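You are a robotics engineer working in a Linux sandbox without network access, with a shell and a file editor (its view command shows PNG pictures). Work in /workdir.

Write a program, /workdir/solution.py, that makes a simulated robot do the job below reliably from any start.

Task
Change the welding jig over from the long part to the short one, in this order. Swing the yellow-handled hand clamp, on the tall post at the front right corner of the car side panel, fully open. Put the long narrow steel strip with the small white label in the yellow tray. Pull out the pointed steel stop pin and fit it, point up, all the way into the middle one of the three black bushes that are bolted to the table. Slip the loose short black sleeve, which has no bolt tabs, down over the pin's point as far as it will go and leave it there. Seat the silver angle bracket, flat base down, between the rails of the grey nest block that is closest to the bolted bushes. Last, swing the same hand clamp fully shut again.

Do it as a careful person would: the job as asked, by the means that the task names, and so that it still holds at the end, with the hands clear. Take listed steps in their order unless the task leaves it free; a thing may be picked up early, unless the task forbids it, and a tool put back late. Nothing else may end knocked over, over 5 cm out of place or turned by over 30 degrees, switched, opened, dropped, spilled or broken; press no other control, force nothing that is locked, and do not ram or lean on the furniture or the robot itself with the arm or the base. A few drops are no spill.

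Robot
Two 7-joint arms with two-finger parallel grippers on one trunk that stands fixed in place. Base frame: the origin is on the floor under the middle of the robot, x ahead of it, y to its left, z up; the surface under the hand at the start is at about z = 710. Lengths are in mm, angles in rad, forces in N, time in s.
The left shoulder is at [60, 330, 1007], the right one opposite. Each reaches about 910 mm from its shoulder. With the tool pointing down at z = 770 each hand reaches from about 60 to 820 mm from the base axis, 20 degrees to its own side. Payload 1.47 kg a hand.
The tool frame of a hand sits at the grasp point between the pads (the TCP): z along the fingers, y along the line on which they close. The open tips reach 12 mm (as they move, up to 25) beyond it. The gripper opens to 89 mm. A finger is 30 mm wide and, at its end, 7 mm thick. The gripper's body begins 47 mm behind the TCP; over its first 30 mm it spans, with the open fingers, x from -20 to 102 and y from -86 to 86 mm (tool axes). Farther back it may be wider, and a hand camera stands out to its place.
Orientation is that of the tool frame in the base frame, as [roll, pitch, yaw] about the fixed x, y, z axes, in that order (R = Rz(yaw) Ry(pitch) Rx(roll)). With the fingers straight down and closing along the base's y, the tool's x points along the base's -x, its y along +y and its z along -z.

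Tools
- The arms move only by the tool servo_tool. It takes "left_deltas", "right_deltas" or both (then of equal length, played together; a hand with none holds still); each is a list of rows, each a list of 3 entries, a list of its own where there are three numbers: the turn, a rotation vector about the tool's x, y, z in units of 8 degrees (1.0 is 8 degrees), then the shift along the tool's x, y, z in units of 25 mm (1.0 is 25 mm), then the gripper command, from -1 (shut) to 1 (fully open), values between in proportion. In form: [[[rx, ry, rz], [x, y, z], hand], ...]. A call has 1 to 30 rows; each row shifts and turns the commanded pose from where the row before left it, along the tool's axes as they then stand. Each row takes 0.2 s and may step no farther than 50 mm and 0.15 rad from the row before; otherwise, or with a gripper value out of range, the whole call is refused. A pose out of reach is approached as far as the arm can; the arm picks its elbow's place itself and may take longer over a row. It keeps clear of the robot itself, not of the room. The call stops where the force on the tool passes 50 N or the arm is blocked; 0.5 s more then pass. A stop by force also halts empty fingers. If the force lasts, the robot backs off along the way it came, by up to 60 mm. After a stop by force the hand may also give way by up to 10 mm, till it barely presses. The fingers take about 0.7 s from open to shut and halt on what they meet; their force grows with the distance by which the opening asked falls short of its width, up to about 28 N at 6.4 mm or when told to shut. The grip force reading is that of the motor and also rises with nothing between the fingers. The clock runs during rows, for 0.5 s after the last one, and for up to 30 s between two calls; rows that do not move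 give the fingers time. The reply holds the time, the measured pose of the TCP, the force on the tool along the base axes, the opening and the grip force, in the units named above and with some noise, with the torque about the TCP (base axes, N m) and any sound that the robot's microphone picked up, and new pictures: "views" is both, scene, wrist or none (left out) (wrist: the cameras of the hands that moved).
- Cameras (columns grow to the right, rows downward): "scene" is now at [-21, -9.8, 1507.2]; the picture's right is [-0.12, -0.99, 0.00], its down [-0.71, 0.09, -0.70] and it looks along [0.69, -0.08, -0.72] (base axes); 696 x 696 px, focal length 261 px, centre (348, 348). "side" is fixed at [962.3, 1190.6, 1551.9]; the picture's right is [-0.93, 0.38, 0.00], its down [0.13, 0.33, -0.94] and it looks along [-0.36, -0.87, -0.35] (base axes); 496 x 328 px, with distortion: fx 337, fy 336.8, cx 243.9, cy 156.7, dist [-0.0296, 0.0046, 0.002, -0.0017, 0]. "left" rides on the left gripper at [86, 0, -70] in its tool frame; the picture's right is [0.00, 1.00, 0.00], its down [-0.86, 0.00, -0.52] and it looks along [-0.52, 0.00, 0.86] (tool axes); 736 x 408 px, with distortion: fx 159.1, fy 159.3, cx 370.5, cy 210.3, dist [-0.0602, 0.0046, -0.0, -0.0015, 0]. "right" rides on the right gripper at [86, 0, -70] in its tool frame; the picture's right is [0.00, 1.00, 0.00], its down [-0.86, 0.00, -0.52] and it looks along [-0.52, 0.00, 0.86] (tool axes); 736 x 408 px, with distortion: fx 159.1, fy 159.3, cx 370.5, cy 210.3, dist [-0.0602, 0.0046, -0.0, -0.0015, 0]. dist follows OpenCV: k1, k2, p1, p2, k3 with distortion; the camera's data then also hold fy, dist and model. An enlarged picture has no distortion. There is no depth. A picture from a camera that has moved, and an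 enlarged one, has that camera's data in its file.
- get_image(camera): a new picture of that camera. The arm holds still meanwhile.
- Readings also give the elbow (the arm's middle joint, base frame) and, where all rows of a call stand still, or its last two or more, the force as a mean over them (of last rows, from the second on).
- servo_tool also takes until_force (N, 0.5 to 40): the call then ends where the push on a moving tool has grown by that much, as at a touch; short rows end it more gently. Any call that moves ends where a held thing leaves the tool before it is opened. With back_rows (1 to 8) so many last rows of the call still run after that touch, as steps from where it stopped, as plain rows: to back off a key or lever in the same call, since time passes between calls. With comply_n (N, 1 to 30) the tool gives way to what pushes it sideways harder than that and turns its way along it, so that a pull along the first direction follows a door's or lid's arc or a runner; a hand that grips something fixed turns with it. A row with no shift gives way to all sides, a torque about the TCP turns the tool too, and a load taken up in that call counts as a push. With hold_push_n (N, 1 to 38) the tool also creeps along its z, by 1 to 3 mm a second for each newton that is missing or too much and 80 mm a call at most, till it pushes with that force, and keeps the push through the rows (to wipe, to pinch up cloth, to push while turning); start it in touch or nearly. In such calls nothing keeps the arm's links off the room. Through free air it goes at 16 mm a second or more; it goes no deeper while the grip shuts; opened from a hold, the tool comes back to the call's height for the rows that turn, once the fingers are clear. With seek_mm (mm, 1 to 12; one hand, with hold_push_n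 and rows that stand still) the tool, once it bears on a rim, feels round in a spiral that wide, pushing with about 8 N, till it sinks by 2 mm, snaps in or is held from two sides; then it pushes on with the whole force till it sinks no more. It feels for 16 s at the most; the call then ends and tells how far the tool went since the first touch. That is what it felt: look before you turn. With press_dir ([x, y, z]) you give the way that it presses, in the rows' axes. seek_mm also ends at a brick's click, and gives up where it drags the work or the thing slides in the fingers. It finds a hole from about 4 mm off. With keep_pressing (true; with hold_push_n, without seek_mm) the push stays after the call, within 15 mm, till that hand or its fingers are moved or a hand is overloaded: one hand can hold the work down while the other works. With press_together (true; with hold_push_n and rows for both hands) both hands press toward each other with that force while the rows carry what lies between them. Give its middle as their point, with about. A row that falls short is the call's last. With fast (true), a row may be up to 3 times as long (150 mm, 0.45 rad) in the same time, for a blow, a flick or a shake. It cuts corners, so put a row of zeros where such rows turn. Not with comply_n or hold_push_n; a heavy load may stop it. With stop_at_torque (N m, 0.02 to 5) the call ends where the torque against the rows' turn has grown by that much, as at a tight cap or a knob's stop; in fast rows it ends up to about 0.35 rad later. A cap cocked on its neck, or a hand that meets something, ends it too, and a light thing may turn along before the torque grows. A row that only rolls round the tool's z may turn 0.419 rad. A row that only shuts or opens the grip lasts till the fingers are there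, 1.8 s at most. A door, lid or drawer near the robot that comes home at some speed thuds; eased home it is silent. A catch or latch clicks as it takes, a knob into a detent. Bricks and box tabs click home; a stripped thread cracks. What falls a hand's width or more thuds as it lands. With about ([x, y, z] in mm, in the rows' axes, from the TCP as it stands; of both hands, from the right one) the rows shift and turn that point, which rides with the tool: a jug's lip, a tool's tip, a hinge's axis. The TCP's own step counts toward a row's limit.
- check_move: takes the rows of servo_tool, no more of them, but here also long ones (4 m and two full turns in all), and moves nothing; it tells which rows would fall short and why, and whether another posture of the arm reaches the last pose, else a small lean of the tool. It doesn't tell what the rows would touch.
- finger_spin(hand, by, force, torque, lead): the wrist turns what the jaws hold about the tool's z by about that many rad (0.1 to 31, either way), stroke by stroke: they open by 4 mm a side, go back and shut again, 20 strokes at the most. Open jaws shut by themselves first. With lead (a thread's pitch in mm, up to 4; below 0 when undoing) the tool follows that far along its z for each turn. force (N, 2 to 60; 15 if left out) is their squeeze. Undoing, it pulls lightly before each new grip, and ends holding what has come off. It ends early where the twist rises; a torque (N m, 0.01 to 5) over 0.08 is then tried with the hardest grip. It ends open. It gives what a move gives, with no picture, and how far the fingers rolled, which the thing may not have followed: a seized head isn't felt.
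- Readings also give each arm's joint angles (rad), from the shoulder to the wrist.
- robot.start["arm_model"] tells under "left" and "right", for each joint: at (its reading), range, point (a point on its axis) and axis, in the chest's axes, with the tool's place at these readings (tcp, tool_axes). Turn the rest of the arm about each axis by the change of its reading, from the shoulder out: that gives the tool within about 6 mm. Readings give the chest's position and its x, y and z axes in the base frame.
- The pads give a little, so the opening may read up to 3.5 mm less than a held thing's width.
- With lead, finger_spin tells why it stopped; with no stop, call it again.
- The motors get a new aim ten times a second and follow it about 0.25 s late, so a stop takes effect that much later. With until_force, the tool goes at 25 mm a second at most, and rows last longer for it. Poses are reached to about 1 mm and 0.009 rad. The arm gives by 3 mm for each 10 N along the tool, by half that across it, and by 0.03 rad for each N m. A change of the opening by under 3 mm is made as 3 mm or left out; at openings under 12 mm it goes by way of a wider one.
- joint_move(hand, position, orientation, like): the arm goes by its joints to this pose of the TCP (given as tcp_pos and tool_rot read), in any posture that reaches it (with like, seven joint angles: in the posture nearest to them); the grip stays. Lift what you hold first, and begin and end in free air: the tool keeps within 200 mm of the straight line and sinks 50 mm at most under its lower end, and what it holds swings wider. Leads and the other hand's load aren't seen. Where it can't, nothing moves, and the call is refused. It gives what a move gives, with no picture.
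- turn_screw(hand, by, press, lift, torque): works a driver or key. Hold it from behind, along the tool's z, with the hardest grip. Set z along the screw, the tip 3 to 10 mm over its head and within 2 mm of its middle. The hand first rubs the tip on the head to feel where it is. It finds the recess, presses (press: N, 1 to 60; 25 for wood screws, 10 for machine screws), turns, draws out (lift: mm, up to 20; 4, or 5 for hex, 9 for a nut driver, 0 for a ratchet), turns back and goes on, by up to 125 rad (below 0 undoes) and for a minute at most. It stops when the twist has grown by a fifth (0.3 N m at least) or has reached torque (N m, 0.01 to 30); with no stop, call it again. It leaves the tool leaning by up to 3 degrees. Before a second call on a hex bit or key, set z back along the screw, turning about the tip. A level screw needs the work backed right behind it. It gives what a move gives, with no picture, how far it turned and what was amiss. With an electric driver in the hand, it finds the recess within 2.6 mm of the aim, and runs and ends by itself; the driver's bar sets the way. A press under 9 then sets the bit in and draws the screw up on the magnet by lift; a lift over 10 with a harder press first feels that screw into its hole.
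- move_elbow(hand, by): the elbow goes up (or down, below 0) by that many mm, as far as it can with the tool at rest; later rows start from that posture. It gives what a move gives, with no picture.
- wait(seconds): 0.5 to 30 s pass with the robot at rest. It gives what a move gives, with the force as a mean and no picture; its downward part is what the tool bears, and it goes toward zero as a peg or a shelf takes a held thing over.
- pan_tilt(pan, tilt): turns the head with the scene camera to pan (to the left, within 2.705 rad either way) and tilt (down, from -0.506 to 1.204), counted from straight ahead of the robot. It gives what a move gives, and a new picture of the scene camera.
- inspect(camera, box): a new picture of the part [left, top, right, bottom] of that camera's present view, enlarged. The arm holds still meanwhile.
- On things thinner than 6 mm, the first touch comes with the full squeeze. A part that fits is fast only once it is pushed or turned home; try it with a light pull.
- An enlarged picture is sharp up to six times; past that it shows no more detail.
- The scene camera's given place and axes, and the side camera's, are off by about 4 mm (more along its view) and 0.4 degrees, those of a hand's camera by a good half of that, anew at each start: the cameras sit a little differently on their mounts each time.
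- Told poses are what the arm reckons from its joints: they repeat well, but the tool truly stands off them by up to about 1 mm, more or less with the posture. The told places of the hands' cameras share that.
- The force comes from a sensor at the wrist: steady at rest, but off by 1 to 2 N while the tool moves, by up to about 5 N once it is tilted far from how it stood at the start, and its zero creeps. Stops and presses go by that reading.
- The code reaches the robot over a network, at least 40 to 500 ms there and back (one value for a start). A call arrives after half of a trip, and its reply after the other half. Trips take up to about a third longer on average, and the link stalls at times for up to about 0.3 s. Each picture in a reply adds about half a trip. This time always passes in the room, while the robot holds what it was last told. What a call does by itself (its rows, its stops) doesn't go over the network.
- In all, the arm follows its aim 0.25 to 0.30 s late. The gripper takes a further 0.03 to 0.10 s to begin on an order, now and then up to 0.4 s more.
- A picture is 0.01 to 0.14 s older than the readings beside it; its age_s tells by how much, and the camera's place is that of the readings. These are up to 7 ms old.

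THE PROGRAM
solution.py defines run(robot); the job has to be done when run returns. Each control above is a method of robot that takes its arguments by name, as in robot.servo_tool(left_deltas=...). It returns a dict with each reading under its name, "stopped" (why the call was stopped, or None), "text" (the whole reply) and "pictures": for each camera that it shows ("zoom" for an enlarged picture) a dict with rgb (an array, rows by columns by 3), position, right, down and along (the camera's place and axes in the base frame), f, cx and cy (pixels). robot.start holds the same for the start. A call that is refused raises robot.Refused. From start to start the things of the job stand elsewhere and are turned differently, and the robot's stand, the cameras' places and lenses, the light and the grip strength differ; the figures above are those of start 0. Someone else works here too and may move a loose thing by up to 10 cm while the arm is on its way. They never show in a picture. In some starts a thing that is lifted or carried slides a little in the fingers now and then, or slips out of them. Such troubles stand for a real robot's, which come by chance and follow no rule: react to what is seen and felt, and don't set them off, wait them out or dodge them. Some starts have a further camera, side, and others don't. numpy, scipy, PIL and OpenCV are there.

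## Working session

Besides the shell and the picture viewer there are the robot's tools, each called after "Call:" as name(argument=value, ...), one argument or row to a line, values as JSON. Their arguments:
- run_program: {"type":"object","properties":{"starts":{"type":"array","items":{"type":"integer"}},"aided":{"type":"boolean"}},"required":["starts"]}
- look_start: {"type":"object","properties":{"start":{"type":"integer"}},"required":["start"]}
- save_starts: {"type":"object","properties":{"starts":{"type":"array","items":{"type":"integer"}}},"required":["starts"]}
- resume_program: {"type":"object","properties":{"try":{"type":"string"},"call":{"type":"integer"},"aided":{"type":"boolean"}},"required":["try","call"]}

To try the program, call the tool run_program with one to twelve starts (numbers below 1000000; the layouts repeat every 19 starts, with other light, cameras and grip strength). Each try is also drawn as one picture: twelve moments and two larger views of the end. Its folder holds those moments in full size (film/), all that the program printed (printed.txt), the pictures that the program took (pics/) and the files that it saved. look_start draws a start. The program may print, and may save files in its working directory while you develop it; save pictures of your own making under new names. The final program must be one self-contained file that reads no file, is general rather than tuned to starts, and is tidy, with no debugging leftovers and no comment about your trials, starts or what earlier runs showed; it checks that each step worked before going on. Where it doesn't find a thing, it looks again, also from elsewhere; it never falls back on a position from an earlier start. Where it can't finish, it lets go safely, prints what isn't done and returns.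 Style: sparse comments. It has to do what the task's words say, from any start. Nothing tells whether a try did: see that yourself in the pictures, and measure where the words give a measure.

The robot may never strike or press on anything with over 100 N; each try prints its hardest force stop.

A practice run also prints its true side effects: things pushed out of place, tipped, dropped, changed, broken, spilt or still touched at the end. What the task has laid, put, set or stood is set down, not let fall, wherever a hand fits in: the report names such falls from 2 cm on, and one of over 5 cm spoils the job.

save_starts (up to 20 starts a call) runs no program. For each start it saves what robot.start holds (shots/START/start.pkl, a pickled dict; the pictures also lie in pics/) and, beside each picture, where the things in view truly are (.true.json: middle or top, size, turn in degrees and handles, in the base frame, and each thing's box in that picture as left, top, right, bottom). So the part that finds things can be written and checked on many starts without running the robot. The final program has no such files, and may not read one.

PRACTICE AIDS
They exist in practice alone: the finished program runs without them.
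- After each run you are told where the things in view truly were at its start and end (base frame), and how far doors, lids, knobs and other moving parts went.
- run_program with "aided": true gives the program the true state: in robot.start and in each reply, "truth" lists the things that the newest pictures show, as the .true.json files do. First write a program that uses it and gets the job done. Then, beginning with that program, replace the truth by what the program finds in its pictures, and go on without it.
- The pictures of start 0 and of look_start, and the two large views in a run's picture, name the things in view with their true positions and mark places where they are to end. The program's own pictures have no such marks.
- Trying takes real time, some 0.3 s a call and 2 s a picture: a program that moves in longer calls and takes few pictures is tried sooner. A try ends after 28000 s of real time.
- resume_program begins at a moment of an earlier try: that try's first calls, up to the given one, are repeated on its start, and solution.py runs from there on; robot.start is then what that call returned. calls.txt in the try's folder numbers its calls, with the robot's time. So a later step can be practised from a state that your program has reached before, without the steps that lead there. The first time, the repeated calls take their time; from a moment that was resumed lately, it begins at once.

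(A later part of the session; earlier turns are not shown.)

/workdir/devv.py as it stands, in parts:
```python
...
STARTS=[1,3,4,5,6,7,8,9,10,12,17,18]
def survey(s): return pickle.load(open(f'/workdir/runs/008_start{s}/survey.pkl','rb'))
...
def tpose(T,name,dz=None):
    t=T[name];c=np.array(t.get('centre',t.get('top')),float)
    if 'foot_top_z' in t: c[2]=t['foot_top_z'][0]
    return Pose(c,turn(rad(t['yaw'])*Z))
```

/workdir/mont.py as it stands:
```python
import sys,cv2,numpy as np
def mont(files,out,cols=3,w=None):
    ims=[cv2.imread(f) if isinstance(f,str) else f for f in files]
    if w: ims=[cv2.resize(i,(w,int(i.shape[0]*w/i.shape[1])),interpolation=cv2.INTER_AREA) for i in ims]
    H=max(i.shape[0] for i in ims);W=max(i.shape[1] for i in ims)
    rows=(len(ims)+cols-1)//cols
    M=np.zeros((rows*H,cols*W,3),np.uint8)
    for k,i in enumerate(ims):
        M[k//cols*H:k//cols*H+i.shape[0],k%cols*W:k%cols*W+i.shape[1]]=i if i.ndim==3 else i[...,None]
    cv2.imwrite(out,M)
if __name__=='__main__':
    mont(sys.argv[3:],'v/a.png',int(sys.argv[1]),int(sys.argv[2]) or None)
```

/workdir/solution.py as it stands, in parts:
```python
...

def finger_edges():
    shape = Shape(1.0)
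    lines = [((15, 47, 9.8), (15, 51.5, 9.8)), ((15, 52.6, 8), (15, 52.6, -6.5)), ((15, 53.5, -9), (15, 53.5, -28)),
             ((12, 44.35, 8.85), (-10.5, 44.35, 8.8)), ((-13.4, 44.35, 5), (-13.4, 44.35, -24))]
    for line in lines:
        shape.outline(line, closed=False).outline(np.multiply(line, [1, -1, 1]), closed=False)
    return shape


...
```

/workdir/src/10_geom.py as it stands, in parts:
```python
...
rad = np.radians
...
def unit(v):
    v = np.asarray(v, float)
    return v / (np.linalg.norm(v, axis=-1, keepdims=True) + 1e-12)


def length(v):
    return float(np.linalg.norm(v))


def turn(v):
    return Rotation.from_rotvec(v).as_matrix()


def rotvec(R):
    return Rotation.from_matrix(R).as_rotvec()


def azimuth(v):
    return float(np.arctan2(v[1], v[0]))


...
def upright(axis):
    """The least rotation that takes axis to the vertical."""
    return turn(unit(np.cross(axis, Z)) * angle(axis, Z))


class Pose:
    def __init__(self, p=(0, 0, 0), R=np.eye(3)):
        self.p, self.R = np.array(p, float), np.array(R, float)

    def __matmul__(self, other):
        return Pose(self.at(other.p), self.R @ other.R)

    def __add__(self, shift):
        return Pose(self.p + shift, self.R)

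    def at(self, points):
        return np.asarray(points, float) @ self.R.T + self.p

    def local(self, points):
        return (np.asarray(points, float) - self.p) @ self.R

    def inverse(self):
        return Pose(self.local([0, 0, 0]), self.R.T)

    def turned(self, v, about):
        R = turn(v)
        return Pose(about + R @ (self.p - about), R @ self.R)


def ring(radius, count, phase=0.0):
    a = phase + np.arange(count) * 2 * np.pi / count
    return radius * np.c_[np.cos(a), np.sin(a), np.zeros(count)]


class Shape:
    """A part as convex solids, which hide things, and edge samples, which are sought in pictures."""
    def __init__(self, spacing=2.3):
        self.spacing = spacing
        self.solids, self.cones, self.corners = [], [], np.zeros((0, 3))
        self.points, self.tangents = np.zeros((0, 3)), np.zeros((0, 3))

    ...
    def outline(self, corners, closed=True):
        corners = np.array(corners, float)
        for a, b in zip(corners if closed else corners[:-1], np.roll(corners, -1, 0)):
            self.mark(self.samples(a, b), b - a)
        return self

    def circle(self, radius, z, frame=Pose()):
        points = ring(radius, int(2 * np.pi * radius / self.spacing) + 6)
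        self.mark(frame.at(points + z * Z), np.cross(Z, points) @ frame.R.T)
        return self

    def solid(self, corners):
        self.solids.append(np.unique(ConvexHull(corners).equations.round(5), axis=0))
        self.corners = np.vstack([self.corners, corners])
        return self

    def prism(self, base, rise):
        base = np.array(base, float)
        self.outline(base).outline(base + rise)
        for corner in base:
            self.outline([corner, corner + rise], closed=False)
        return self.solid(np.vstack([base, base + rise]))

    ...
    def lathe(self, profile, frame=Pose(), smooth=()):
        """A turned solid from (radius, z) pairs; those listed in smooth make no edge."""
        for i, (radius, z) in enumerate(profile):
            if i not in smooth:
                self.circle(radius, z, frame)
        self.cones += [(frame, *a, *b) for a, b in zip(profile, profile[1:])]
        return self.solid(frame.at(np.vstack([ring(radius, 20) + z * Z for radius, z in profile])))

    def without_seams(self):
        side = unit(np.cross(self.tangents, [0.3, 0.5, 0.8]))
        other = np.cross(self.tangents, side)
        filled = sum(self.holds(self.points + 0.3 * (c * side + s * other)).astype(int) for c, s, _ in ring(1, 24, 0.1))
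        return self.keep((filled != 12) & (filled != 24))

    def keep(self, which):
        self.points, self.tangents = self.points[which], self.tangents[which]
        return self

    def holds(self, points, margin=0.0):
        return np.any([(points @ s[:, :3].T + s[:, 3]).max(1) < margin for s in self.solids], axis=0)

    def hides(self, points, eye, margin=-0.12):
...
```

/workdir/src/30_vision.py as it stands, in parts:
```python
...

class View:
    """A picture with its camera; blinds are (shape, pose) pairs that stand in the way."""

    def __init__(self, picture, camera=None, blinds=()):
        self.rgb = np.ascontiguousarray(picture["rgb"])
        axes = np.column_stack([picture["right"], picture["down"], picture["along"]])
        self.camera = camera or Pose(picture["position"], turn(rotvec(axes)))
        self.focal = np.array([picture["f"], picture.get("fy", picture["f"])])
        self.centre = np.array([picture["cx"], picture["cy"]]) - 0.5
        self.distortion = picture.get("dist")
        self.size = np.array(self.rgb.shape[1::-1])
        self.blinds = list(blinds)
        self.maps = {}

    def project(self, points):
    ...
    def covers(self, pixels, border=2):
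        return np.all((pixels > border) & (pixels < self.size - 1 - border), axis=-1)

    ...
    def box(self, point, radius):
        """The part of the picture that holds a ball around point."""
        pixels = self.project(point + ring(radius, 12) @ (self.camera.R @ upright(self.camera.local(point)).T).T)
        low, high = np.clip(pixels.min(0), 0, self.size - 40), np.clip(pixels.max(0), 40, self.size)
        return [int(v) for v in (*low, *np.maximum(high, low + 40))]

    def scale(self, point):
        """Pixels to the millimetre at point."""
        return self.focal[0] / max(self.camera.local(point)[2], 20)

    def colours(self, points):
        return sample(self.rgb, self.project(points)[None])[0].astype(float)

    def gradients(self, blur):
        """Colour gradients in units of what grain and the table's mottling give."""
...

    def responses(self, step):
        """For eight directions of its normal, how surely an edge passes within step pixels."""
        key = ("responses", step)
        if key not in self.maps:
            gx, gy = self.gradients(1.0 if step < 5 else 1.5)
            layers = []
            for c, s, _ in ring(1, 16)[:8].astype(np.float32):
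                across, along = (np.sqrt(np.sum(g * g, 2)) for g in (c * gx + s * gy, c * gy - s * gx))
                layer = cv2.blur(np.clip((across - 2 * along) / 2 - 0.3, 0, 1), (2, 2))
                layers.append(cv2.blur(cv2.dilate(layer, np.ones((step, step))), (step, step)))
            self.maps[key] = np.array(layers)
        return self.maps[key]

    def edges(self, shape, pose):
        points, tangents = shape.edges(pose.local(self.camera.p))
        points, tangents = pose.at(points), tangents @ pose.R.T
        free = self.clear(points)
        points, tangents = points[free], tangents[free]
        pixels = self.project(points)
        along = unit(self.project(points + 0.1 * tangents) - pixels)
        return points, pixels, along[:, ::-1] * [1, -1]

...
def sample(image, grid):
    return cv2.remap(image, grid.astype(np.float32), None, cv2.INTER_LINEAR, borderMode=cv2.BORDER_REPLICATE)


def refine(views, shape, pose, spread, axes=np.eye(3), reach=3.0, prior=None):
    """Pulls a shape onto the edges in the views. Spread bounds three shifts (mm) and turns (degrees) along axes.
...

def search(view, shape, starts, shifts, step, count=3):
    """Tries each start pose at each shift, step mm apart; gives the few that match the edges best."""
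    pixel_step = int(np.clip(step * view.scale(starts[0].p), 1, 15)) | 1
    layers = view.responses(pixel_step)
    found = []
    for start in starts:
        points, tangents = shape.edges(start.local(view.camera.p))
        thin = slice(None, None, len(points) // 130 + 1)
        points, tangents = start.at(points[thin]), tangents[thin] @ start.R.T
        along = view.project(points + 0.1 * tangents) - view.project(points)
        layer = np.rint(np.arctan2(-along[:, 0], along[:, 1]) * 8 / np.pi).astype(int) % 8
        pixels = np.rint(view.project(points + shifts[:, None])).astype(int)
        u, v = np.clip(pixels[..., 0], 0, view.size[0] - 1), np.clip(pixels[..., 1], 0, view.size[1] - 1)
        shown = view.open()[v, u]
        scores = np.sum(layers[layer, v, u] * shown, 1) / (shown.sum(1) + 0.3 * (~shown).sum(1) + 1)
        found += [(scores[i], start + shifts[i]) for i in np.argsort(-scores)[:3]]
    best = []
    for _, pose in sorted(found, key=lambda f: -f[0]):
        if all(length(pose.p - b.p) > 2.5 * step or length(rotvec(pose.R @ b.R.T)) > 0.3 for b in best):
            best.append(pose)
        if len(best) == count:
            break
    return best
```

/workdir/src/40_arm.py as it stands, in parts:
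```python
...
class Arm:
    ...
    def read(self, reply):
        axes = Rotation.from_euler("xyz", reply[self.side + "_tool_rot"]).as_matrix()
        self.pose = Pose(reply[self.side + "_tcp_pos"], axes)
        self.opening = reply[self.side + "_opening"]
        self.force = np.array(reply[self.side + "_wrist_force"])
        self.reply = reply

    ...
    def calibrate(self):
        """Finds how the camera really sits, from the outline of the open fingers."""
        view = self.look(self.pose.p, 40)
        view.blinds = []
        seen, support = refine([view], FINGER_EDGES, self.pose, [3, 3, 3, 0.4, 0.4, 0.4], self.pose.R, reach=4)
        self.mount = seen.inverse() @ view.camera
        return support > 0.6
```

```bash
cd /workdir; python3 - <<'E'
s=open('src/10_geom.py').read()
s=s.replace("self.solids, self.cones, self.corners = [], [], np.zeros((0, 3))","self.solids, self.hulls, self.cones = [], [], []")
s=s.replace("        self.corners = np.vstack([self.corners, corners])\n","        self.hulls.append(corners)\n")
s=s.replace('''    def holds(self, points, margin=0.0):
        return np.any([(points @ s[:, :3].T + s[:, 3]).max(1) < margin for s in self.solids], axis=0)
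''','''    def distance(self, points):
        """About how far the points lie outside; below zero within."""
        return np.min([(points @ s[:, :3].T + s[:, 3]).max(-1) for s in self.solids], axis=0)

    def corners(self):
        return np.vstack(self.hulls)
''')
s=s.replace('''        filled = sum(self.holds(self.points + 0.3 * (c * side + s * other)).astype(int) for c, s, _ in ring(1, 24, 0.1))
        return self.keep((filled != 12) & (filled != 24))

    def keep(self, which):
        self.points, self.tangents = self.points[which], self.tangents[which]
        return self
''','''        filled = sum(self.distance(self.points + c * side + s * other) < 0 for c, s, _ in ring(0.3, 24, 0.1))
        edge = (filled != 12) & (filled != 24)
        self.points, self.tangents = self.points[edge], self.tangents[edge]
        return self
''')
s=s.replace('''class Pose:''','''def grid(*axes):
    return np.stack(np.meshgrid(*axes, indexing="ij"), -1).reshape(-1, len(axes)).astype(float)


class Pose:''')
open('src/10_geom.py','w').write(s)
E
cat > src/20_models.py <<'E'
# ---------------------------------------------------------------- shapes of the hand and the jig

OPEN = 88.7
TABLE = 710.0
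HANDLE_LEAN, HANDLE_SWING = rad(19), rad(75)


def finger_reach(opening):
    return float(np.interp(opening, [0, 22, 44, 58, OPEN], [24.5, 25.3, 23.6, 21.5, 12]))


def fingers(opening):
    """What the hand hides from its own camera."""
    shape, tip, inner = Shape(200), finger_reach(opening) - 0.8, opening / 2
    for side in (-1, 1):
        shape.box((-14.5, 14.5), (side * inner, side * (inner + 9.5)), (tip - 45, tip))
        shape.box((-17, 17), (side * min(inner, 22), side * (inner + 30)), (-60, tip - 38))
    return shape.box((-36, 36), (-45, 45), (-75, -49))


def finger_edges():
    shape = Shape(1.0)
    for line in [((14.5, 47, 11.2), (14.5, 51.5, 11.2)), ((14.5, 52.6, 9.4), (14.6, 52.6, -5.1)),
                 ((14.6, 53.5, -7.6), (14.7, 53.5, -26.6)), ((11.5, 44.35, 10.2), (-11, 44.35, 10)),
                 ((-13.9, 44.35, 6.2), (-13.7, 44.35, -22.8))]:
        shape.outline(line, closed=False).outline(np.multiply(line, [1, -1, 1]), closed=False)
    return shape


def sleeve_shape():
    return Shape().lathe([(19.8, 0.5), (19.8, 29.5)]).circle(9.6, 30).circle(9.6, 0)


def bush_shape():
    shape = sleeve_shape()
    for side in (-1, 1):
        shape.box((side * 19, side * 35), (-10, 10), (0.5, 6)).lathe([(4.7, 6), (4.7, 10.5)], Pose([side * 28, 0, 0]))
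    return shape


def pin_shape():
    shape = Shape(1.6).lathe([(8, 0), (8, 30)]).lathe([(13, 30), (13, 36)])
    return shape.lathe([(9, 36), (9, 64), (3, 80)], smooth=(1,))


def nest_shape():
    """The origin is the middle of the pocket's floor."""
    shape = Shape(3).box((-59, 59), (-49.2, 49.2), (-30, 0))
    shape.box((-29.3, 29.3), (26.1, 40), (0, 12)).box((-29.3, 29.3), (-40, -26.4), (0, 8.5))
    for side in (-1, 1):
        shape.box((side * 41.15, side * 55.15), (-29.3, 29.3), (0, 12))
        for y in (-40.4, 40.4):
            shape.lathe([(5.15, 0), (5.15, 4.8)], Pose([side * 48.9, y, 0]))
    return shape


def strip_shape():
    shape = Shape().box((-49.8, 47.4), (-15.9, 15.9), (0, 2.8)).box((47.4, 49.8), (-15.9, 15.9), (0, 23.9))
    return shape.without_seams().outline([(-40.8, -7, 2.8), (-18.8, -7, 2.8), (-18.8, 7, 2.8), (-40.8, 7, 2.8)])


def bracket_shape():
    shape = Shape().box((-39.5, 39.5), (-24.2, 22.5), (0, 3.2)).box((-39.9, 39.9), (22.5, 24.4), (0, 36))
    shape.box((-24.8, 24.8), (21, 22.5), (15.3, 21.9))
    nuts = [ring(1, 6, rad(-15.5)), np.array([[-20, -3, 3.2], [20, -3, 3.2]])]
    for side, nut in zip((-1, 1), nuts[1]):
        shape.prism([(side * 40, 22, 3.2), (side * 40, 22, 32.1), (side * 40, -12, 3.2)], -2.1 * side * X)
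        shape.prism(nut + 7.55 * nuts[0], 5.1 * Z)
    shape.without_seams()
    for nut in nuts[1]:
        shape.outline(nut + 3.9 * nuts[0] + 5.1 * Z)
    return shape


def tray_shape():
    shape = Shape(5).box((-66, 66), (-96.7, 96.7), (0, 3.5))
    for side in (-1, 1):
        shape.box((side * 66, side * 69), (-99.7, 99.7), (0, 35.5))
        shape.box((-66, 66), (side * 96.7, side * 99.7), (0, 35.5))
        shape.box((side * 69, side * 76), (-80, 80), (32, 35.4))
    return shape.without_seams()


def clamp_shape(swing):
    """The origin is the pivot; the handle opens toward -x."""
    lever, axle = Pose(R=turn((HANDLE_LEAN - swing) * Y)), Pose(R=turn(-np.pi / 2 * X))
    cap = [(13.7 * np.cos(a), 13.7 * np.sin(a)) for a in rad([0, 28, 55, 80])]
    profile = [(r, 104 - z) for r, z in cap[::-1]] + [(r, 179.5 + z) for r, z in cap]
    shape = Shape(3).lathe(profile, lever, smooth=range(8))
    shape.prism(lever.at([(-6.7, -9.7, 25), (6.7, -9.7, 25), (6.7, 9.7, 25), (-6.7, 9.7, 25)]), lever.at(68 * Z))
    for side in (-1, 1):
        shape.lathe([(39, side * 16.2), (39, side * 29.8)], axle).lathe([(15.5, side * 29.8), (15.5, side * 43)], axle)
    return shape.solid(axle.at(np.vstack([ring(28, 12) + 16 * Z, ring(28, 12) - 16 * Z])))
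E
python3 - <<'E'
s=open('/workdir/src/30_vision.py').read()
a=s.index('    def responses(self, step):');b=s.index('    def edges(self, shape, pose):')
s=s[:a]+'''    def responses(self, width):
        """For eight directions of its normal, how surely an edge passes through a window of that many pixels."""
        if "edges" not in self.maps:
            gx, gy = self.gradients(1.0)
            xx, xy, yy = (np.sum(a * b, 2) for a, b in ((gx, gx), (gx, gy), (gy, gy)))
            across = np.sqrt(np.maximum([c * c * xx + 2 * c * s * xy + s * s * yy for c, s, _ in ring(1, 16)[:8]], 0))
            layers = np.clip((across - 2 * np.roll(across, 4, 0)) / 1.5 - 0.4, 0, 1).astype(np.float32)
            self.maps["edges"] = [cv2.blur(layer, (3, 3)) for layer in layers]
        if ("near", width) not in self.maps:
            window = np.ones((width, width))
            self.maps["near", width] = np.array([cv2.blur(cv2.dilate(e, window), window.shape) for e in self.maps["edges"]])
        return self.maps["near", width]

    def unblinded(self):
        mask = np.zeros(self.rgb.shape[:2], np.uint8)
        mask[2:-2, 2:-2] = 1
        for shape, pose in self.blinds:
            for hull in shape.hulls:
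                cv2.fillConvexPoly(mask, cv2.convexHull(np.clip(self.project(pose.at(hull)), -9e3, 9e3).astype(np.int32)), 0)
        return mask

    def tones(self, points):
        """Whether the picture is grey, black or yellow at the points."""
        if "tones" not in self.maps:
            r, g, b = cv2.GaussianBlur(self.rgb, (0, 0), 1).astype(np.float32).transpose(2, 0, 1)
            black = np.maximum(np.maximum(r, g), b) < 0.36 * np.percentile(g, 75)
            self.maps["tones"] = np.where((r - b > 0.35 * r + 8) & (g > 0.45 * r), YELLOW, np.where(black, BLACK, GREY))
        u, v = np.moveaxis(np.clip(self.project(points), 0, self.size - 1).astype(int), -1, 0)
        return self.maps["tones"][v, u]

'''+s[b:]
s=s.replace('''    def colours(self, points):
        return sample(self.rgb, self.project(points)[None])[0].astype(float)

''','')
s=s.replace('''class View:''','''GREY, BLACK, YELLOW = range(3)


class View:''')
s=s[:s.index('def search(')]+'''def search(view, shape, starts, shifts, step, count=1):
    """Tries each start pose at each shift, step mm apart; gives the few distinct ones that match the edges best."""
    middle = shifts.mean(0)
    layers = view.responses(int(np.clip(step * view.scale(starts[0].p + middle), 1, 21)) | 1)
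    unblinded, found = view.unblinded(), []
    for start in starts:
        points, tangents = shape.edges((start + middle).local(view.camera.p))
        thin = slice(None, None, len(points) // 150 + 1)
        points, tangents = start.at(points[thin]), tangents[thin] @ start.R.T
        along = view.project(points + middle + 0.1 * tangents) - view.project(points + middle)
        layer = np.rint(np.arctan2(-along[:, 0], along[:, 1]) * 8 / np.pi).astype(int) % 8
        u, v = np.moveaxis(np.clip(view.project(points + shifts[:, None]) + 0.5, 0, view.size - 1).astype(int), -1, 0)
        shown = unblinded[v, u]
        scores = np.sum(layers[layer, v, u] * shown, 1) / (0.7 * shown.sum(1) + 0.3 * len(points) + 1)
        found += [(scores[i], start + shifts[i]) for i in np.argsort(-scores)[:count]]
    return distinct(found, 3 * step, count)


def distinct(found, apart, count):
    """The best of some (score, pose) pairs, leaving out near repeats."""
    best = []
    for score, pose in sorted(found, key=lambda f: -f[0]):
        if len(best) < count and all(length(pose.p - b.p) > apart or np.trace(pose.R @ b.R.T) < 2.75 for _, b in best):
            best.append((score, pose))
    return best


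def fit(view, shape, pose, spread, step, axes=np.eye(3)):
    """Homes in on a shape that lies within about twice step of pose; spread and result are as for refine."""
    prior, radius = pose, np.linalg.norm(shape.corners(), axis=1).max()
    while step > max(0.7, 1.5 / view.scale(pose.p)):
        shifts = grid(*(np.arange(-2, 3) * step if s >= step else [0] for s in spread[:3])) @ axes.T
        turns = grid(*([0, -step / radius, step / radius] if rad(s) * radius >= step else [0] for s in spread[3:]))
        pose = search(view, shape, [pose.turned(axes @ t, pose.p) for t in turns], shifts, step)[0][1]
        step *= 0.55
    return refine([view], shape, pose, spread, axes, 2 * step, prior)
'''
open('/workdir/src/30_vision.py','w').write(s)
s=open('/workdir/src/40_arm.py').read()
s=s.replace("FINGER_EDGES","finger_edges()").replace("rad(80)","rad(125)")
open('/workdir/src/40_arm.py','w').write(s)
E
cat > t3.py <<'E'
from devv import *
def rest(shape,down):
    R=upright(-unit(down));return Pose([0,0,-(shape.corners()@R.T)[:,2].min()],R)
def hunt(view,shape,rests,yaws,period,spots,step,count=6,spread=(9,9,.1,.01,.01,9)):
    starts=[Pose(R=turn(a*Z))@r for r in rests for a in np.arange(yaws)*period/yaws]
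    cells=np.floor(spots[:,:2]/(0.35*length(view.camera.p-spots.mean(0))));found=[]
    for c in np.unique(cells,axis=0): found+=search(view,shape,starts,spots[(cells==c).all(1)],step,count)
    out=[fit(view,shape,p,spread,step/2)[::-1] for _,p in distinct(found,3*step,count)]
    return distinct(out,10,count)
if __name__=='__main__':
  K=bracket_shape();N=nest_shape();S=strip_shape();Tr=tray_shape();B=bush_shape();SL=sleeve_shape()
  for s in STARTS:
    d=survey(s);T=d['truth'];v=View(d['tiles'][1]);t0=time.time()
    spots=grid(np.arange(200,760,6),np.arange(-180,500,6),[710]);spots=spots[v.covers(v.project(spots),10)]
    t=tpose(T,'gusset bracket')
    r=hunt(v,K,[Pose()],30,2*np.pi,spots,6,10)
    print(s,'bracket',f'{time.time()-t0:.1f}s',[(round(sc,2),round(length(p.p-t.p)),round(np.degrees(length(rotvec(p.R@t.R.T))))) for sc,p in r[:5]])
E
python3 t3.py
```

```text
1 bracket 2.4s [(0.76, 7, 1), (0.49, 395, 97), (0.47, 367, 97), (0.43, 211, 9), (0.4, 393, 85)]
3 bracket 2.3s [(0.86, 1, 1), (0.42, 346, 169), (0.39, 483, 163), (0.38, 258, 117), (0.36, 489, 12)]
4 bracket 2.4s [(0.73, 6, 0), (0.47, 223, 122), (0.41, 382, 156), (0.39, 196, 68), (0.37, 231, 109)]
5 bracket 2.4s [(0.83, 6, 0), (0.59, 7, 178), (0.46, 22, 176), (0.43, 206, 163), (0.41, 490, 67)]
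6 bracket 2.3s [(0.73, 2, 0), (0.43, 134, 38), (0.42, 489, 133), (0.39, 102, 149), (0.36, 431, 129)]
7 bracket 2.3s [(0.71, 12, 1), (0.41, 497, 137), (0.4, 437, 129), (0.39, 205, 126), (0.37, 438, 151)]
8 bracket 2.3s [(0.8, 5, 1), (0.45, 464, 82), (0.44, 465, 77), (0.42, 504, 27), (0.41, 501, 155)]
9 bracket 2.4s [(0.81, 4, 0), (0.48, 489, 174), (0.41, 560, 174), (0.4, 553, 3), (0.38, 241, 81)]
10 bracket 2.3s [(0.86, 8, 1), (0.45, 401, 58), (0.42, 460, 67), (0.39, 468, 120), (0.37, 486, 121)]
12 bracket 2.3s [(0.91, 6, 0), (0.65, 11, 177), (0.59, 17, 178), (0.55, 224, 175), (0.53, 216, 174)]
17 bracket 2.4s [(0.72, 9, 0), (0.41, 427, 137), (0.41, 237, 111), (0.4, 168, 112), (0.38, 448, 133)]
18 bracket 2.3s [(0.41, 141, 25), (0.4, 577, 68), (0.4, 566, 112), (0.39, 518, 26), (0.39, 580, 115)]
```

```bash
cd /workdir; python3 - <<'E'
s=open('src/20_models.py').read()
a=s.index('def clamp_shape')
s=s[:a]+'''def clamp_shape():
    """The origin is the pivot, y runs along the axle and z along the handle."""
    cap = [(13.7 * np.cos(a), 13.7 * np.sin(a)) for a in rad([0, 28, 55, 80])]
    profile = [(r, 104 - z) for r, z in cap[::-1]] + [(r, 179.5 + z) for r, z in cap]
    shape = Shape(3).lathe(profile, smooth=range(8)).box((-6.7, 6.7), (-9.7, 9.7), (25, 93))
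    axle = Pose(R=turn(-np.pi / 2 * X))
    for side in (-1, 1):
        shape.lathe([(39, side * 16.2), (39, side * 29.8)], axle).lathe([(15.5, side * 29.8), (15.5, side * 43)], axle)
    return shape.solid(axle.at(np.vstack([ring(28, 12) + 16 * Z, ring(28, 12) - 16 * Z])))


def post_shape():
    """The room to leave for the clamp's post and the panel behind it."""
    return Shape(2000).box((-70, 70), (-70, 70), (-600, -10)).box((40, 900), (-100, 1500), (-600, 0))
'''
s=s.replace('''    nuts = [ring(1, 6, rad(-15.5)), np.array([[-20, -3, 3.2], [20, -3, 3.2]])]
    for side, nut in zip((-1, 1), nuts[1]):
''','''    hexagon = ring(1, 6, rad(-15.5))
    for side in (-1, 1):
''').replace("shape.prism(nut + 7.55 * nuts[0], 5.1 * Z)","shape.prism(7.55 * hexagon + [side * 20, -3, 3.2], 5.1 * Z)")
s=s.replace('''    shape.without_seams()
    for nut in nuts[1]:
        shape.outline(nut + 3.9 * nuts[0] + 5.1 * Z)
    return shape
''','''    return shape.without_seams().outline(3.9 * hexagon + [-20, -3, 8.3]).outline(3.9 * hexagon + [20, -3, 8.3])
''')
s=s.replace('''def finger_edges():''','''def hand_points(opening):
    """Points on the fingers, and on the rest of the hand and wrist."""
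    tip, inner = finger_reach(opening), opening / 2
    blades = grid([-15, 0, 15], [-inner - 8.5, -inner, inner, inner + 8.5], [tip, tip - 14, tip - 30])
    body = [grid([-17, 17], [-inner - 38, -inner - 20, inner + 20, inner + 38], [tip - 45, -50]),
            grid([-35, -12, 12, 35], [-45, -22, 0, 22, 45], [-47]), grid([58, 80, 102], [-25, 0, 25], [-47, -85]),
            grid([-62], [-25, 0, 25], [-80, -110]), *(ring(55, 8) - z * Z for z in (150, 200, 250, 300))]
    return blades, np.vstack(body)


def finger_edges():''')
open('src/20_models.py','w').write(s)

s=open('src/30_vision.py').read()
s=s.replace('''    """A picture with its camera; blinds are (shape, pose) pairs that stand in the way."""''','''    """A picture with its camera. Blinds (right before it) and scenery are (shape, pose) pairs that hide things."""''')
s=s.replace("        self.blinds = list(blinds)\n","        self.blinds, self.scenery = list(blinds), []\n")
s=s.replace('''        for shape, pose in self.blinds:
            free &= ~shape.hides(pose.local(points), pose.local(self.camera.p), 0.6)
''','''        for hiding, margin in (self.blinds, 0.6), (self.scenery, -1.0):
            for shape, pose in hiding:
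                free &= ~shape.hides(pose.local(points), pose.local(self.camera.p), margin)
''')
open('src/30_vision.py','w').write(s)
E
cat > src/35_parts.py <<'E'
# ---------------------------------------------------------------- the things of the job

class Grasp:
    """The tool's pose in a part's axes, the width between the pads, and how much it is disliked."""

    def __init__(self, tool, width, cost=0.0):
        self.tool, self.width, self.cost = tool, width, cost
        self.gap = min(width + 24, OPEN)


def grasps(frames, width, tips, cost=0.0):
    """Grasps that close along each frame's y; tips are (lean in degrees, x, z) of the fingertips, and mirrored."""
    found = []
    for lean, x, z in {(side * lean, side * x, z) for lean, x, z in tips for side in (-1, 1)}:
        along = np.array([np.sin(rad(lean)), 0, -np.cos(rad(lean))])
        for closing in Y, -Y:
            tool = Pose([x, 0, z] - finger_reach(width) * along, np.c_[np.cross(closing, along), closing, along])
            found += [Grasp(frame @ tool, width, cost) for frame in frames]
    return found


def spins(count, span=2 * np.pi):
    return [Pose(R=turn(span * i / count * Z)) for i in range(count)]


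class Thing:
    """Marks are points that show in its tone; downs are the ways in which it can lie."""

    def __init__(self, name, shape, tone, marks, downs=(-Z,), yaws=30, holds=()):
        self.name, self.shape, self.tone, self.marks = name, shape, tone, np.array(marks, float)
        self.yaws, self.grasps = yaws, list(holds)
        self.rests = [self.resting(upright(-unit(down))) for down in downs]
        self.pose, self.rough = None, True

    def resting(self, R):
        return Pose(np.r_[-(R @ self.marks.mean(0))[:2], -(self.shape.corners() @ R[2]).min()], R)

    def corners(self):
        return self.pose.at(self.shape.corners())

    def shown(self, view, poses_marks):
        return np.mean(view.tones(poses_marks) == self.tone, axis=-1)

    def hunt(self, view, rest, spots, step=6, count=8):
        """Tries it lying one way at the spots, turned every way; gives (support, pose) pairs."""
        spots = spots[self.shown(view, rest.at(self.marks) + spots[:, None]) > 0.3]
        if not len(spots):
            return []
        starts = [spin @ rest for spin in spins(self.yaws)]
        cells = np.floor(spots[:, :2] / (0.35 * length(view.camera.p - spots.mean(0))))
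        rough = [f for cell in np.unique(cells, axis=0)
                 for f in search(view, self.shape, starts, spots[(cells == cell).all(1)], step, count)]
        fits = [fit(view, self.shape, pose, [9, 9, 1, 1, 1, 9], step / 2) for _, pose in distinct(rough, 3 * step, count)]
        return [(support, pose) for pose, support in fits if self.shown(view, pose.at(self.marks)) >= 0.5]


def make_strip():
    tab = Pose([48.6, 0, 0], turn(np.pi / 2 * Z))
    holds = grasps([tab], 2.8, [(0, 0, 6.5), (10, 1.5, 9), (20, 3, 11.5), (30, 4, 14), (75, 6, 21), (90, 9, 21.5)])
    holds += grasps([Pose([25, 0, 0])], 32, [(180, 0, 9), (165, 2, 7)], cost=3)
    return Thing("strip", strip_shape(), GREY, grid([-30, 0, 30], [-8, 8], [1.5]), [-Z, Y, -Y, [-21, 0, 100]], holds=holds)


def make_pin():
    tips = [(0, 0, 39), (10, 2, 41), (20, 3.5, 44), (30, -4.5, 42), (45, -2.3, 46), (70, 3, 55), (90, 8, 54)]
    return Thing("pin", pin_shape(), BLACK, ring(11, 10) + 33 * Z, [[1, 0, 0.14], [1, 0, -0.165], -Z],
                 holds=grasps(spins(12, np.pi), 18, tips))


def make_sleeve():
    tips = [(0, 0, 9), (10, 2, 10.5), (20, 3.5, 12), (30, 3, 11), (45, 5, 14), (90, 12, 15)]
    frames = [spin @ end for spin in spins(12, np.pi) for end in (Pose(), FLIP)]
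    return Thing("sleeve", sleeve_shape(), BLACK, np.vstack([ring(15, 6) + z * Z for z in (5, 25)]), [-Z, X],
                 holds=grasps(frames, 40, tips))


def make_bracket():
    holds = grasps([Pose([0, 23.2, 0])], 2.9, [(0, 0, 15), (10, 1.5, 17.5), (20, 3, 20), (45, 5, 26), (60, 5, 28)])
    ends = [(lean, 2 * np.sin(rad(lean)), -2 * np.cos(rad(lean))) for lean in range(0, 181, 15)]
    holds += grasps([Pose([0, 8, 14], turn(np.pi / 2 * Z))], 80, ends, cost=6)
    return Thing("bracket", bracket_shape(), GREY, grid([-25, 0, 25], [-12, 16], [3]), [-Z, Y, X, -X, [0, -33, 47]],
                 holds=holds)


def make_tray():
    return Thing("tray", tray_shape(), YELLOW, grid([-45, 0, 45], [-70, 0, 70], [10]), yaws=45)


def make_bush():
    return Thing("bush", bush_shape(), BLACK, grid([-31, -23, 23, 31], [-7, 7], [4]), yaws=17)


def make_nest():
    return Thing("nest", nest_shape(), GREY, grid([-30, 0, 30], [-20, 20], [0]), yaws=36)


def make_clamp():
    return Thing("clamp", clamp_shape(), YELLOW, grid([0], [-6, 6], [108, 140, 175]))


FLIP = Pose(30 * Z, turn(np.pi * Y))
E
cat > t4.py <<'E'
from devv import *
def spots_in(v,step,z=710):
    spots=grid(np.arange(150,780,step),np.arange(-600,800,step),[z]);return spots[v.covers(v.project(spots),10)]
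which=sys.argv[1:]
for s in STARTS:
    d=survey(s);T=d['truth'];V=[View(t) for t in d['tiles']];t0=time.time()
    mb=np.array(T['middle pin bush']['top']);off=mb-[530,100,710]
    for w in which:
        th=globals()['make_'+w]();t0=time.time()
        if w=='clamp':
            v=V[3];sp=grid(np.arange(550,1000,25),np.arange(-350,250,6),np.arange(1050,1300,6));shut=Pose(R=turn(HANDLE_LEAN*Y))
            sp=sp[th.shown(v,shut.at(th.marks)+sp[:,None])==1];sp=sp[v.tones(sp)==BLACK];n=len(sp)
            r=search(v,th.shape,[Pose(R=turn(a*Z))@shut for a in rad([-15,0,15])],sp,6,8)
            r=distinct([fit(v,th.shape,p,[30,10,15,1,2,9],5)[::-1] for _,p in r],30,4);t=np.array(T['front right hand clamp']['pivot'])
            print(s,w,n,f'{time.time()-t0:.1f}s',[(round(sc,2),(p.p-t).round().tolist(),round(np.degrees(azimuth(p.R[:,0])))) for sc,p in r]);continue
        r=[]
        for v in V[:3]:
            sp=spots_in(v,6)
            if w=='strip': sp[:,2]+=38*(np.abs(sp[:,:2]-(np.array([550,340])+off[:2]))<60).all(1)
            r+=th.hunt(v,th.rests[0],sp)
        r=distinct(r,25,6)
        print(s,w,f'{time.time()-t0:.1f}s',[(round(sc,2),(p.p-off)[:2].round().astype(int).tolist(),round(float(th.shown(v,p.at(th.marks))),1) if 0 else round(np.degrees(azimuth(p.R[:,0])))) for sc,p in r[:5]])
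E
python3 t4.py clamp bush nest | sort -k2,2 -s | tr -d ',' 
```

```text
1 bush 1.1s [(0.86 [532 108] -179) (0.86 [532 188] -179) (0.86 [532 188] 1) (0.86 [532 108] 1) (0.74 [533 -273] 180)]
3 bush 1.0s [(0.84 [529 100] 0) (0.84 [529 100] 180) (0.83 [529 180] 0) (0.82 [529 180] -180) (0.75 [527 -281] -1)]
4 bush 1.0s [(0.82 [525 176] -179) (0.82 [526 176] 0) (0.81 [526 96] 0) (0.8 [526 96] -180) (0.68 [525 -282] -1)]
5 bush 1.0s [(0.82 [530 106] -180) (0.82 [530 106] 0) (0.82 [530 186] 0) (0.81 [530 186] -180) (0.71 [530 -275] -1)]
6 bush 1.0s [(0.83 [531 102] -179) (0.83 [531 102] 1) (0.82 [529 182] 1) (0.82 [529 182] -179) (0.7 [535 -278] -180)]
7 bush 0.9s [(0.85 [518 101] 1) (0.84 [518 101] -179) (0.83 [517 180] -179) (0.83 [517 180] 1) (0.7 [518 -277] -1)]
8 bush 0.9s [(0.87 [536 178] -179) (0.87 [536 178] 1) (0.83 [536 98] 0) (0.83 [536 98] -180) (0.7 [540 -285] 0)]
9 bush 1.0s [(0.85 [527 103] -179) (0.85 [527 103] 1) (0.84 [527 183] -179) (0.83 [527 183] 1) (0.73 [529 -278] 0)]
10 bush 1.1s [(0.85 [525 187] 1) (0.85 [525 187] -179) (0.84 [525 107] 0) (0.83 [525 107] -180) (0.7 [523 -270] 0)]
12 bush 1.0s [(0.85 [526 174] 0) (0.84 [526 174] -180) (0.83 [525 94] 0) (0.83 [525 94] 180) (0.69 [521 -285] 179)]
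17 bush 1.0s [(0.82 [531 110] -180) (0.82 [531 110] 0) (0.79 [530 190] -179) (0.79 [530 190] 1) (0.67 [530 -269] 180)]
18 bush 1.1s [(0.84 [520 103] 0) (0.83 [520 183] 0) (0.82 [520 183] -180) (0.82 [520 103] -180) (0.69 [519 -279] 0)]
1 clamp 331 1.6s [(0.84 [3.0 6.0 0.0] 6) (0.55 [54.0 -1.0 -20.0] 5) (0.55 [-42.0 10.0 14.0] 2) (0.49 [128.0 -7.0 -50.0] 1)]
3 clamp 320 1.8s [(0.84 [3.0 -2.0 -2.0] 5) (0.51 [82.0 -11.0 -34.0] 2) (0.5 [144.0 -18.0 -60.0] -1) (0.32 [-31.0 7.0 13.0] -10)]
4 clamp 148 1.4s [(0.44 [163.0 -30.0 -57.0] 1) (0.41 [119.0 -23.0 -51.0] -1) (0.41 [84.0 -18.0 -31.0] 2) (0.36 [226.0 -39.0 -99.0] -1)]
5 clamp 323 1.5s [(0.83 [1.0 6.0 -0.0] 5) (0.5 [144.0 -8.0 -58.0] 0) (0.49 [45.0 1.0 -16.0] 9) (0.38 [249.0 -16.0 -79.0] -3)]
6 clamp 151 1.5s [(0.46 [132.0 -14.0 -50.0] 2) (0.44 [60.0 -5.0 -19.0] 3) (0.41 [-23.0 15.0 6.0] -11) (0.41 [167.0 -19.0 -62.0] 0)]
7 clamp 185 1.5s [(0.79 [-14.0 2.0 -4.0] 6) (0.44 [131.0 -21.0 -51.0] 0) (0.44 [60.0 -11.0 -28.0] 2) (0.4 [204.0 -33.0 -88.0] 0)]
8 clamp 148 1.5s [(0.45 [166.0 -25.0 -48.0] 1) (0.43 [119.0 -17.0 -33.0] -2) (0.42 [48.0 -2.0 14.0] -12) (0.37 [-46.0 15.0 25.0] -12)]
9 clamp 288 1.7s [(0.82 [4.0 4.0 -2.0] 5) (0.5 [-46.0 8.0 16.0] 10) (0.43 [112.0 -6.0 -46.0] 2)]
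10 clamp 366 1.7s [(0.85 [5.0 4.0 -10.0] 6) (0.49 [61.0 -3.0 -28.0] 1) (0.46 [244.0 -16.0 -85.0] -2) (0.37 [134.0 -12.0 -62.0] 11)]
12 clamp 206 1.4s [(0.75 [-9.0 -8.0 -1.0] 4) (0.48 [176.0 -27.0 -67.0] -3) (0.48 [62.0 -15.0 -21.0] 2) (0.45 [144.0 -22.0 -56.0] 1)]
17 clamp 187 1.6s [(0.8 [1.0 7.0 -2.0] 6) (0.53 [38.0 -1.0 -16.0] 2) (0.51 [128.0 -13.0 -44.0] -1) (0.48 [161.0 -18.0 -55.0] -1)]
18 clamp 283 1.4s [(0.5 [36.0 -1.0 -17.0] 7) (0.46 [120.0 -1.0 -41.0] 1) (0.44 [83.0 3.0 -36.0] 1) (0.39 [156.0 -1.0 -53.0] 2)]
1 nest 9.3s [(0.81 [549 750] -90) (0.76 [550 348] -90) (0.72 [549 750] 90) (0.67 [550 348] 90) (0.4 [535 737] -178)]
3 nest 9.3s [(0.82 [552 740] -90) (0.74 [549 339] -90) (0.72 [552 740] 90) (0.64 [549 339] 90) (0.45 [690 -48] -94)]
4 nest 9.0s [(0.81 [545 335] -90) (0.77 [545 732] -90) (0.74 [545 335] 90) (0.68 [545 731] 90) (0.4 [529 330] 1)]
5 nest 9.0s [(0.77 [550 746] -90) (0.75 [549 345] -90) (0.72 [551 747] 90) (0.63 [550 346] 90) (0.37 [559 765] 180)]
6 nest 9.0s [(0.73 [542 737] -90) (0.7 [547 341] -90) (0.66 [542 737] 90) (0.65 [547 341] 90) (0.38 [672 -68] -87)]
7 nest 9.3s [(0.81 [536 339] -90) (0.74 [536 339] 90) (0.73 [535 736] -90) (0.67 [535 735] 90) (0.38 [657 -69] -87)]
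8 nest 9.3s [(0.72 [549 734] -90) (0.71 [554 338] -90) (0.66 [549 735] 90) (0.61 [553 338] 90) (0.37 [732 -133] 0)]
9 nest 9.2s [(0.78 [544 740] -90) (0.74 [546 342] -90) (0.72 [544 740] 90) (0.67 [546 342] 90) (0.42 [529 728] -179)]
10 nest 9.2s [(0.81 [547 747] -90) (0.71 [547 746] 90) (0.7 [546 346] -90) (0.61 [546 346] 90) (0.39 [533 733] -178)]
12 nest 8.9s [(0.79 [550 733] -90) (0.7 [546 333] -90) (0.68 [551 734] 90) (0.64 [546 333] 89) (0.42 [673 -52] -94)]
17 nest 9.2s [(0.8 [550 754] -90) (0.72 [550 754] 90) (0.7 [550 351] -90) (0.64 [551 351] 90) (0.36 [687 -57] -84)]
18 nest 9.3s [(0.72 [539 342] -90) (0.69 [539 745] -90) (0.66 [539 343] 90) (0.65 [539 744] 90) (0.37 [547 736] -179)]
```

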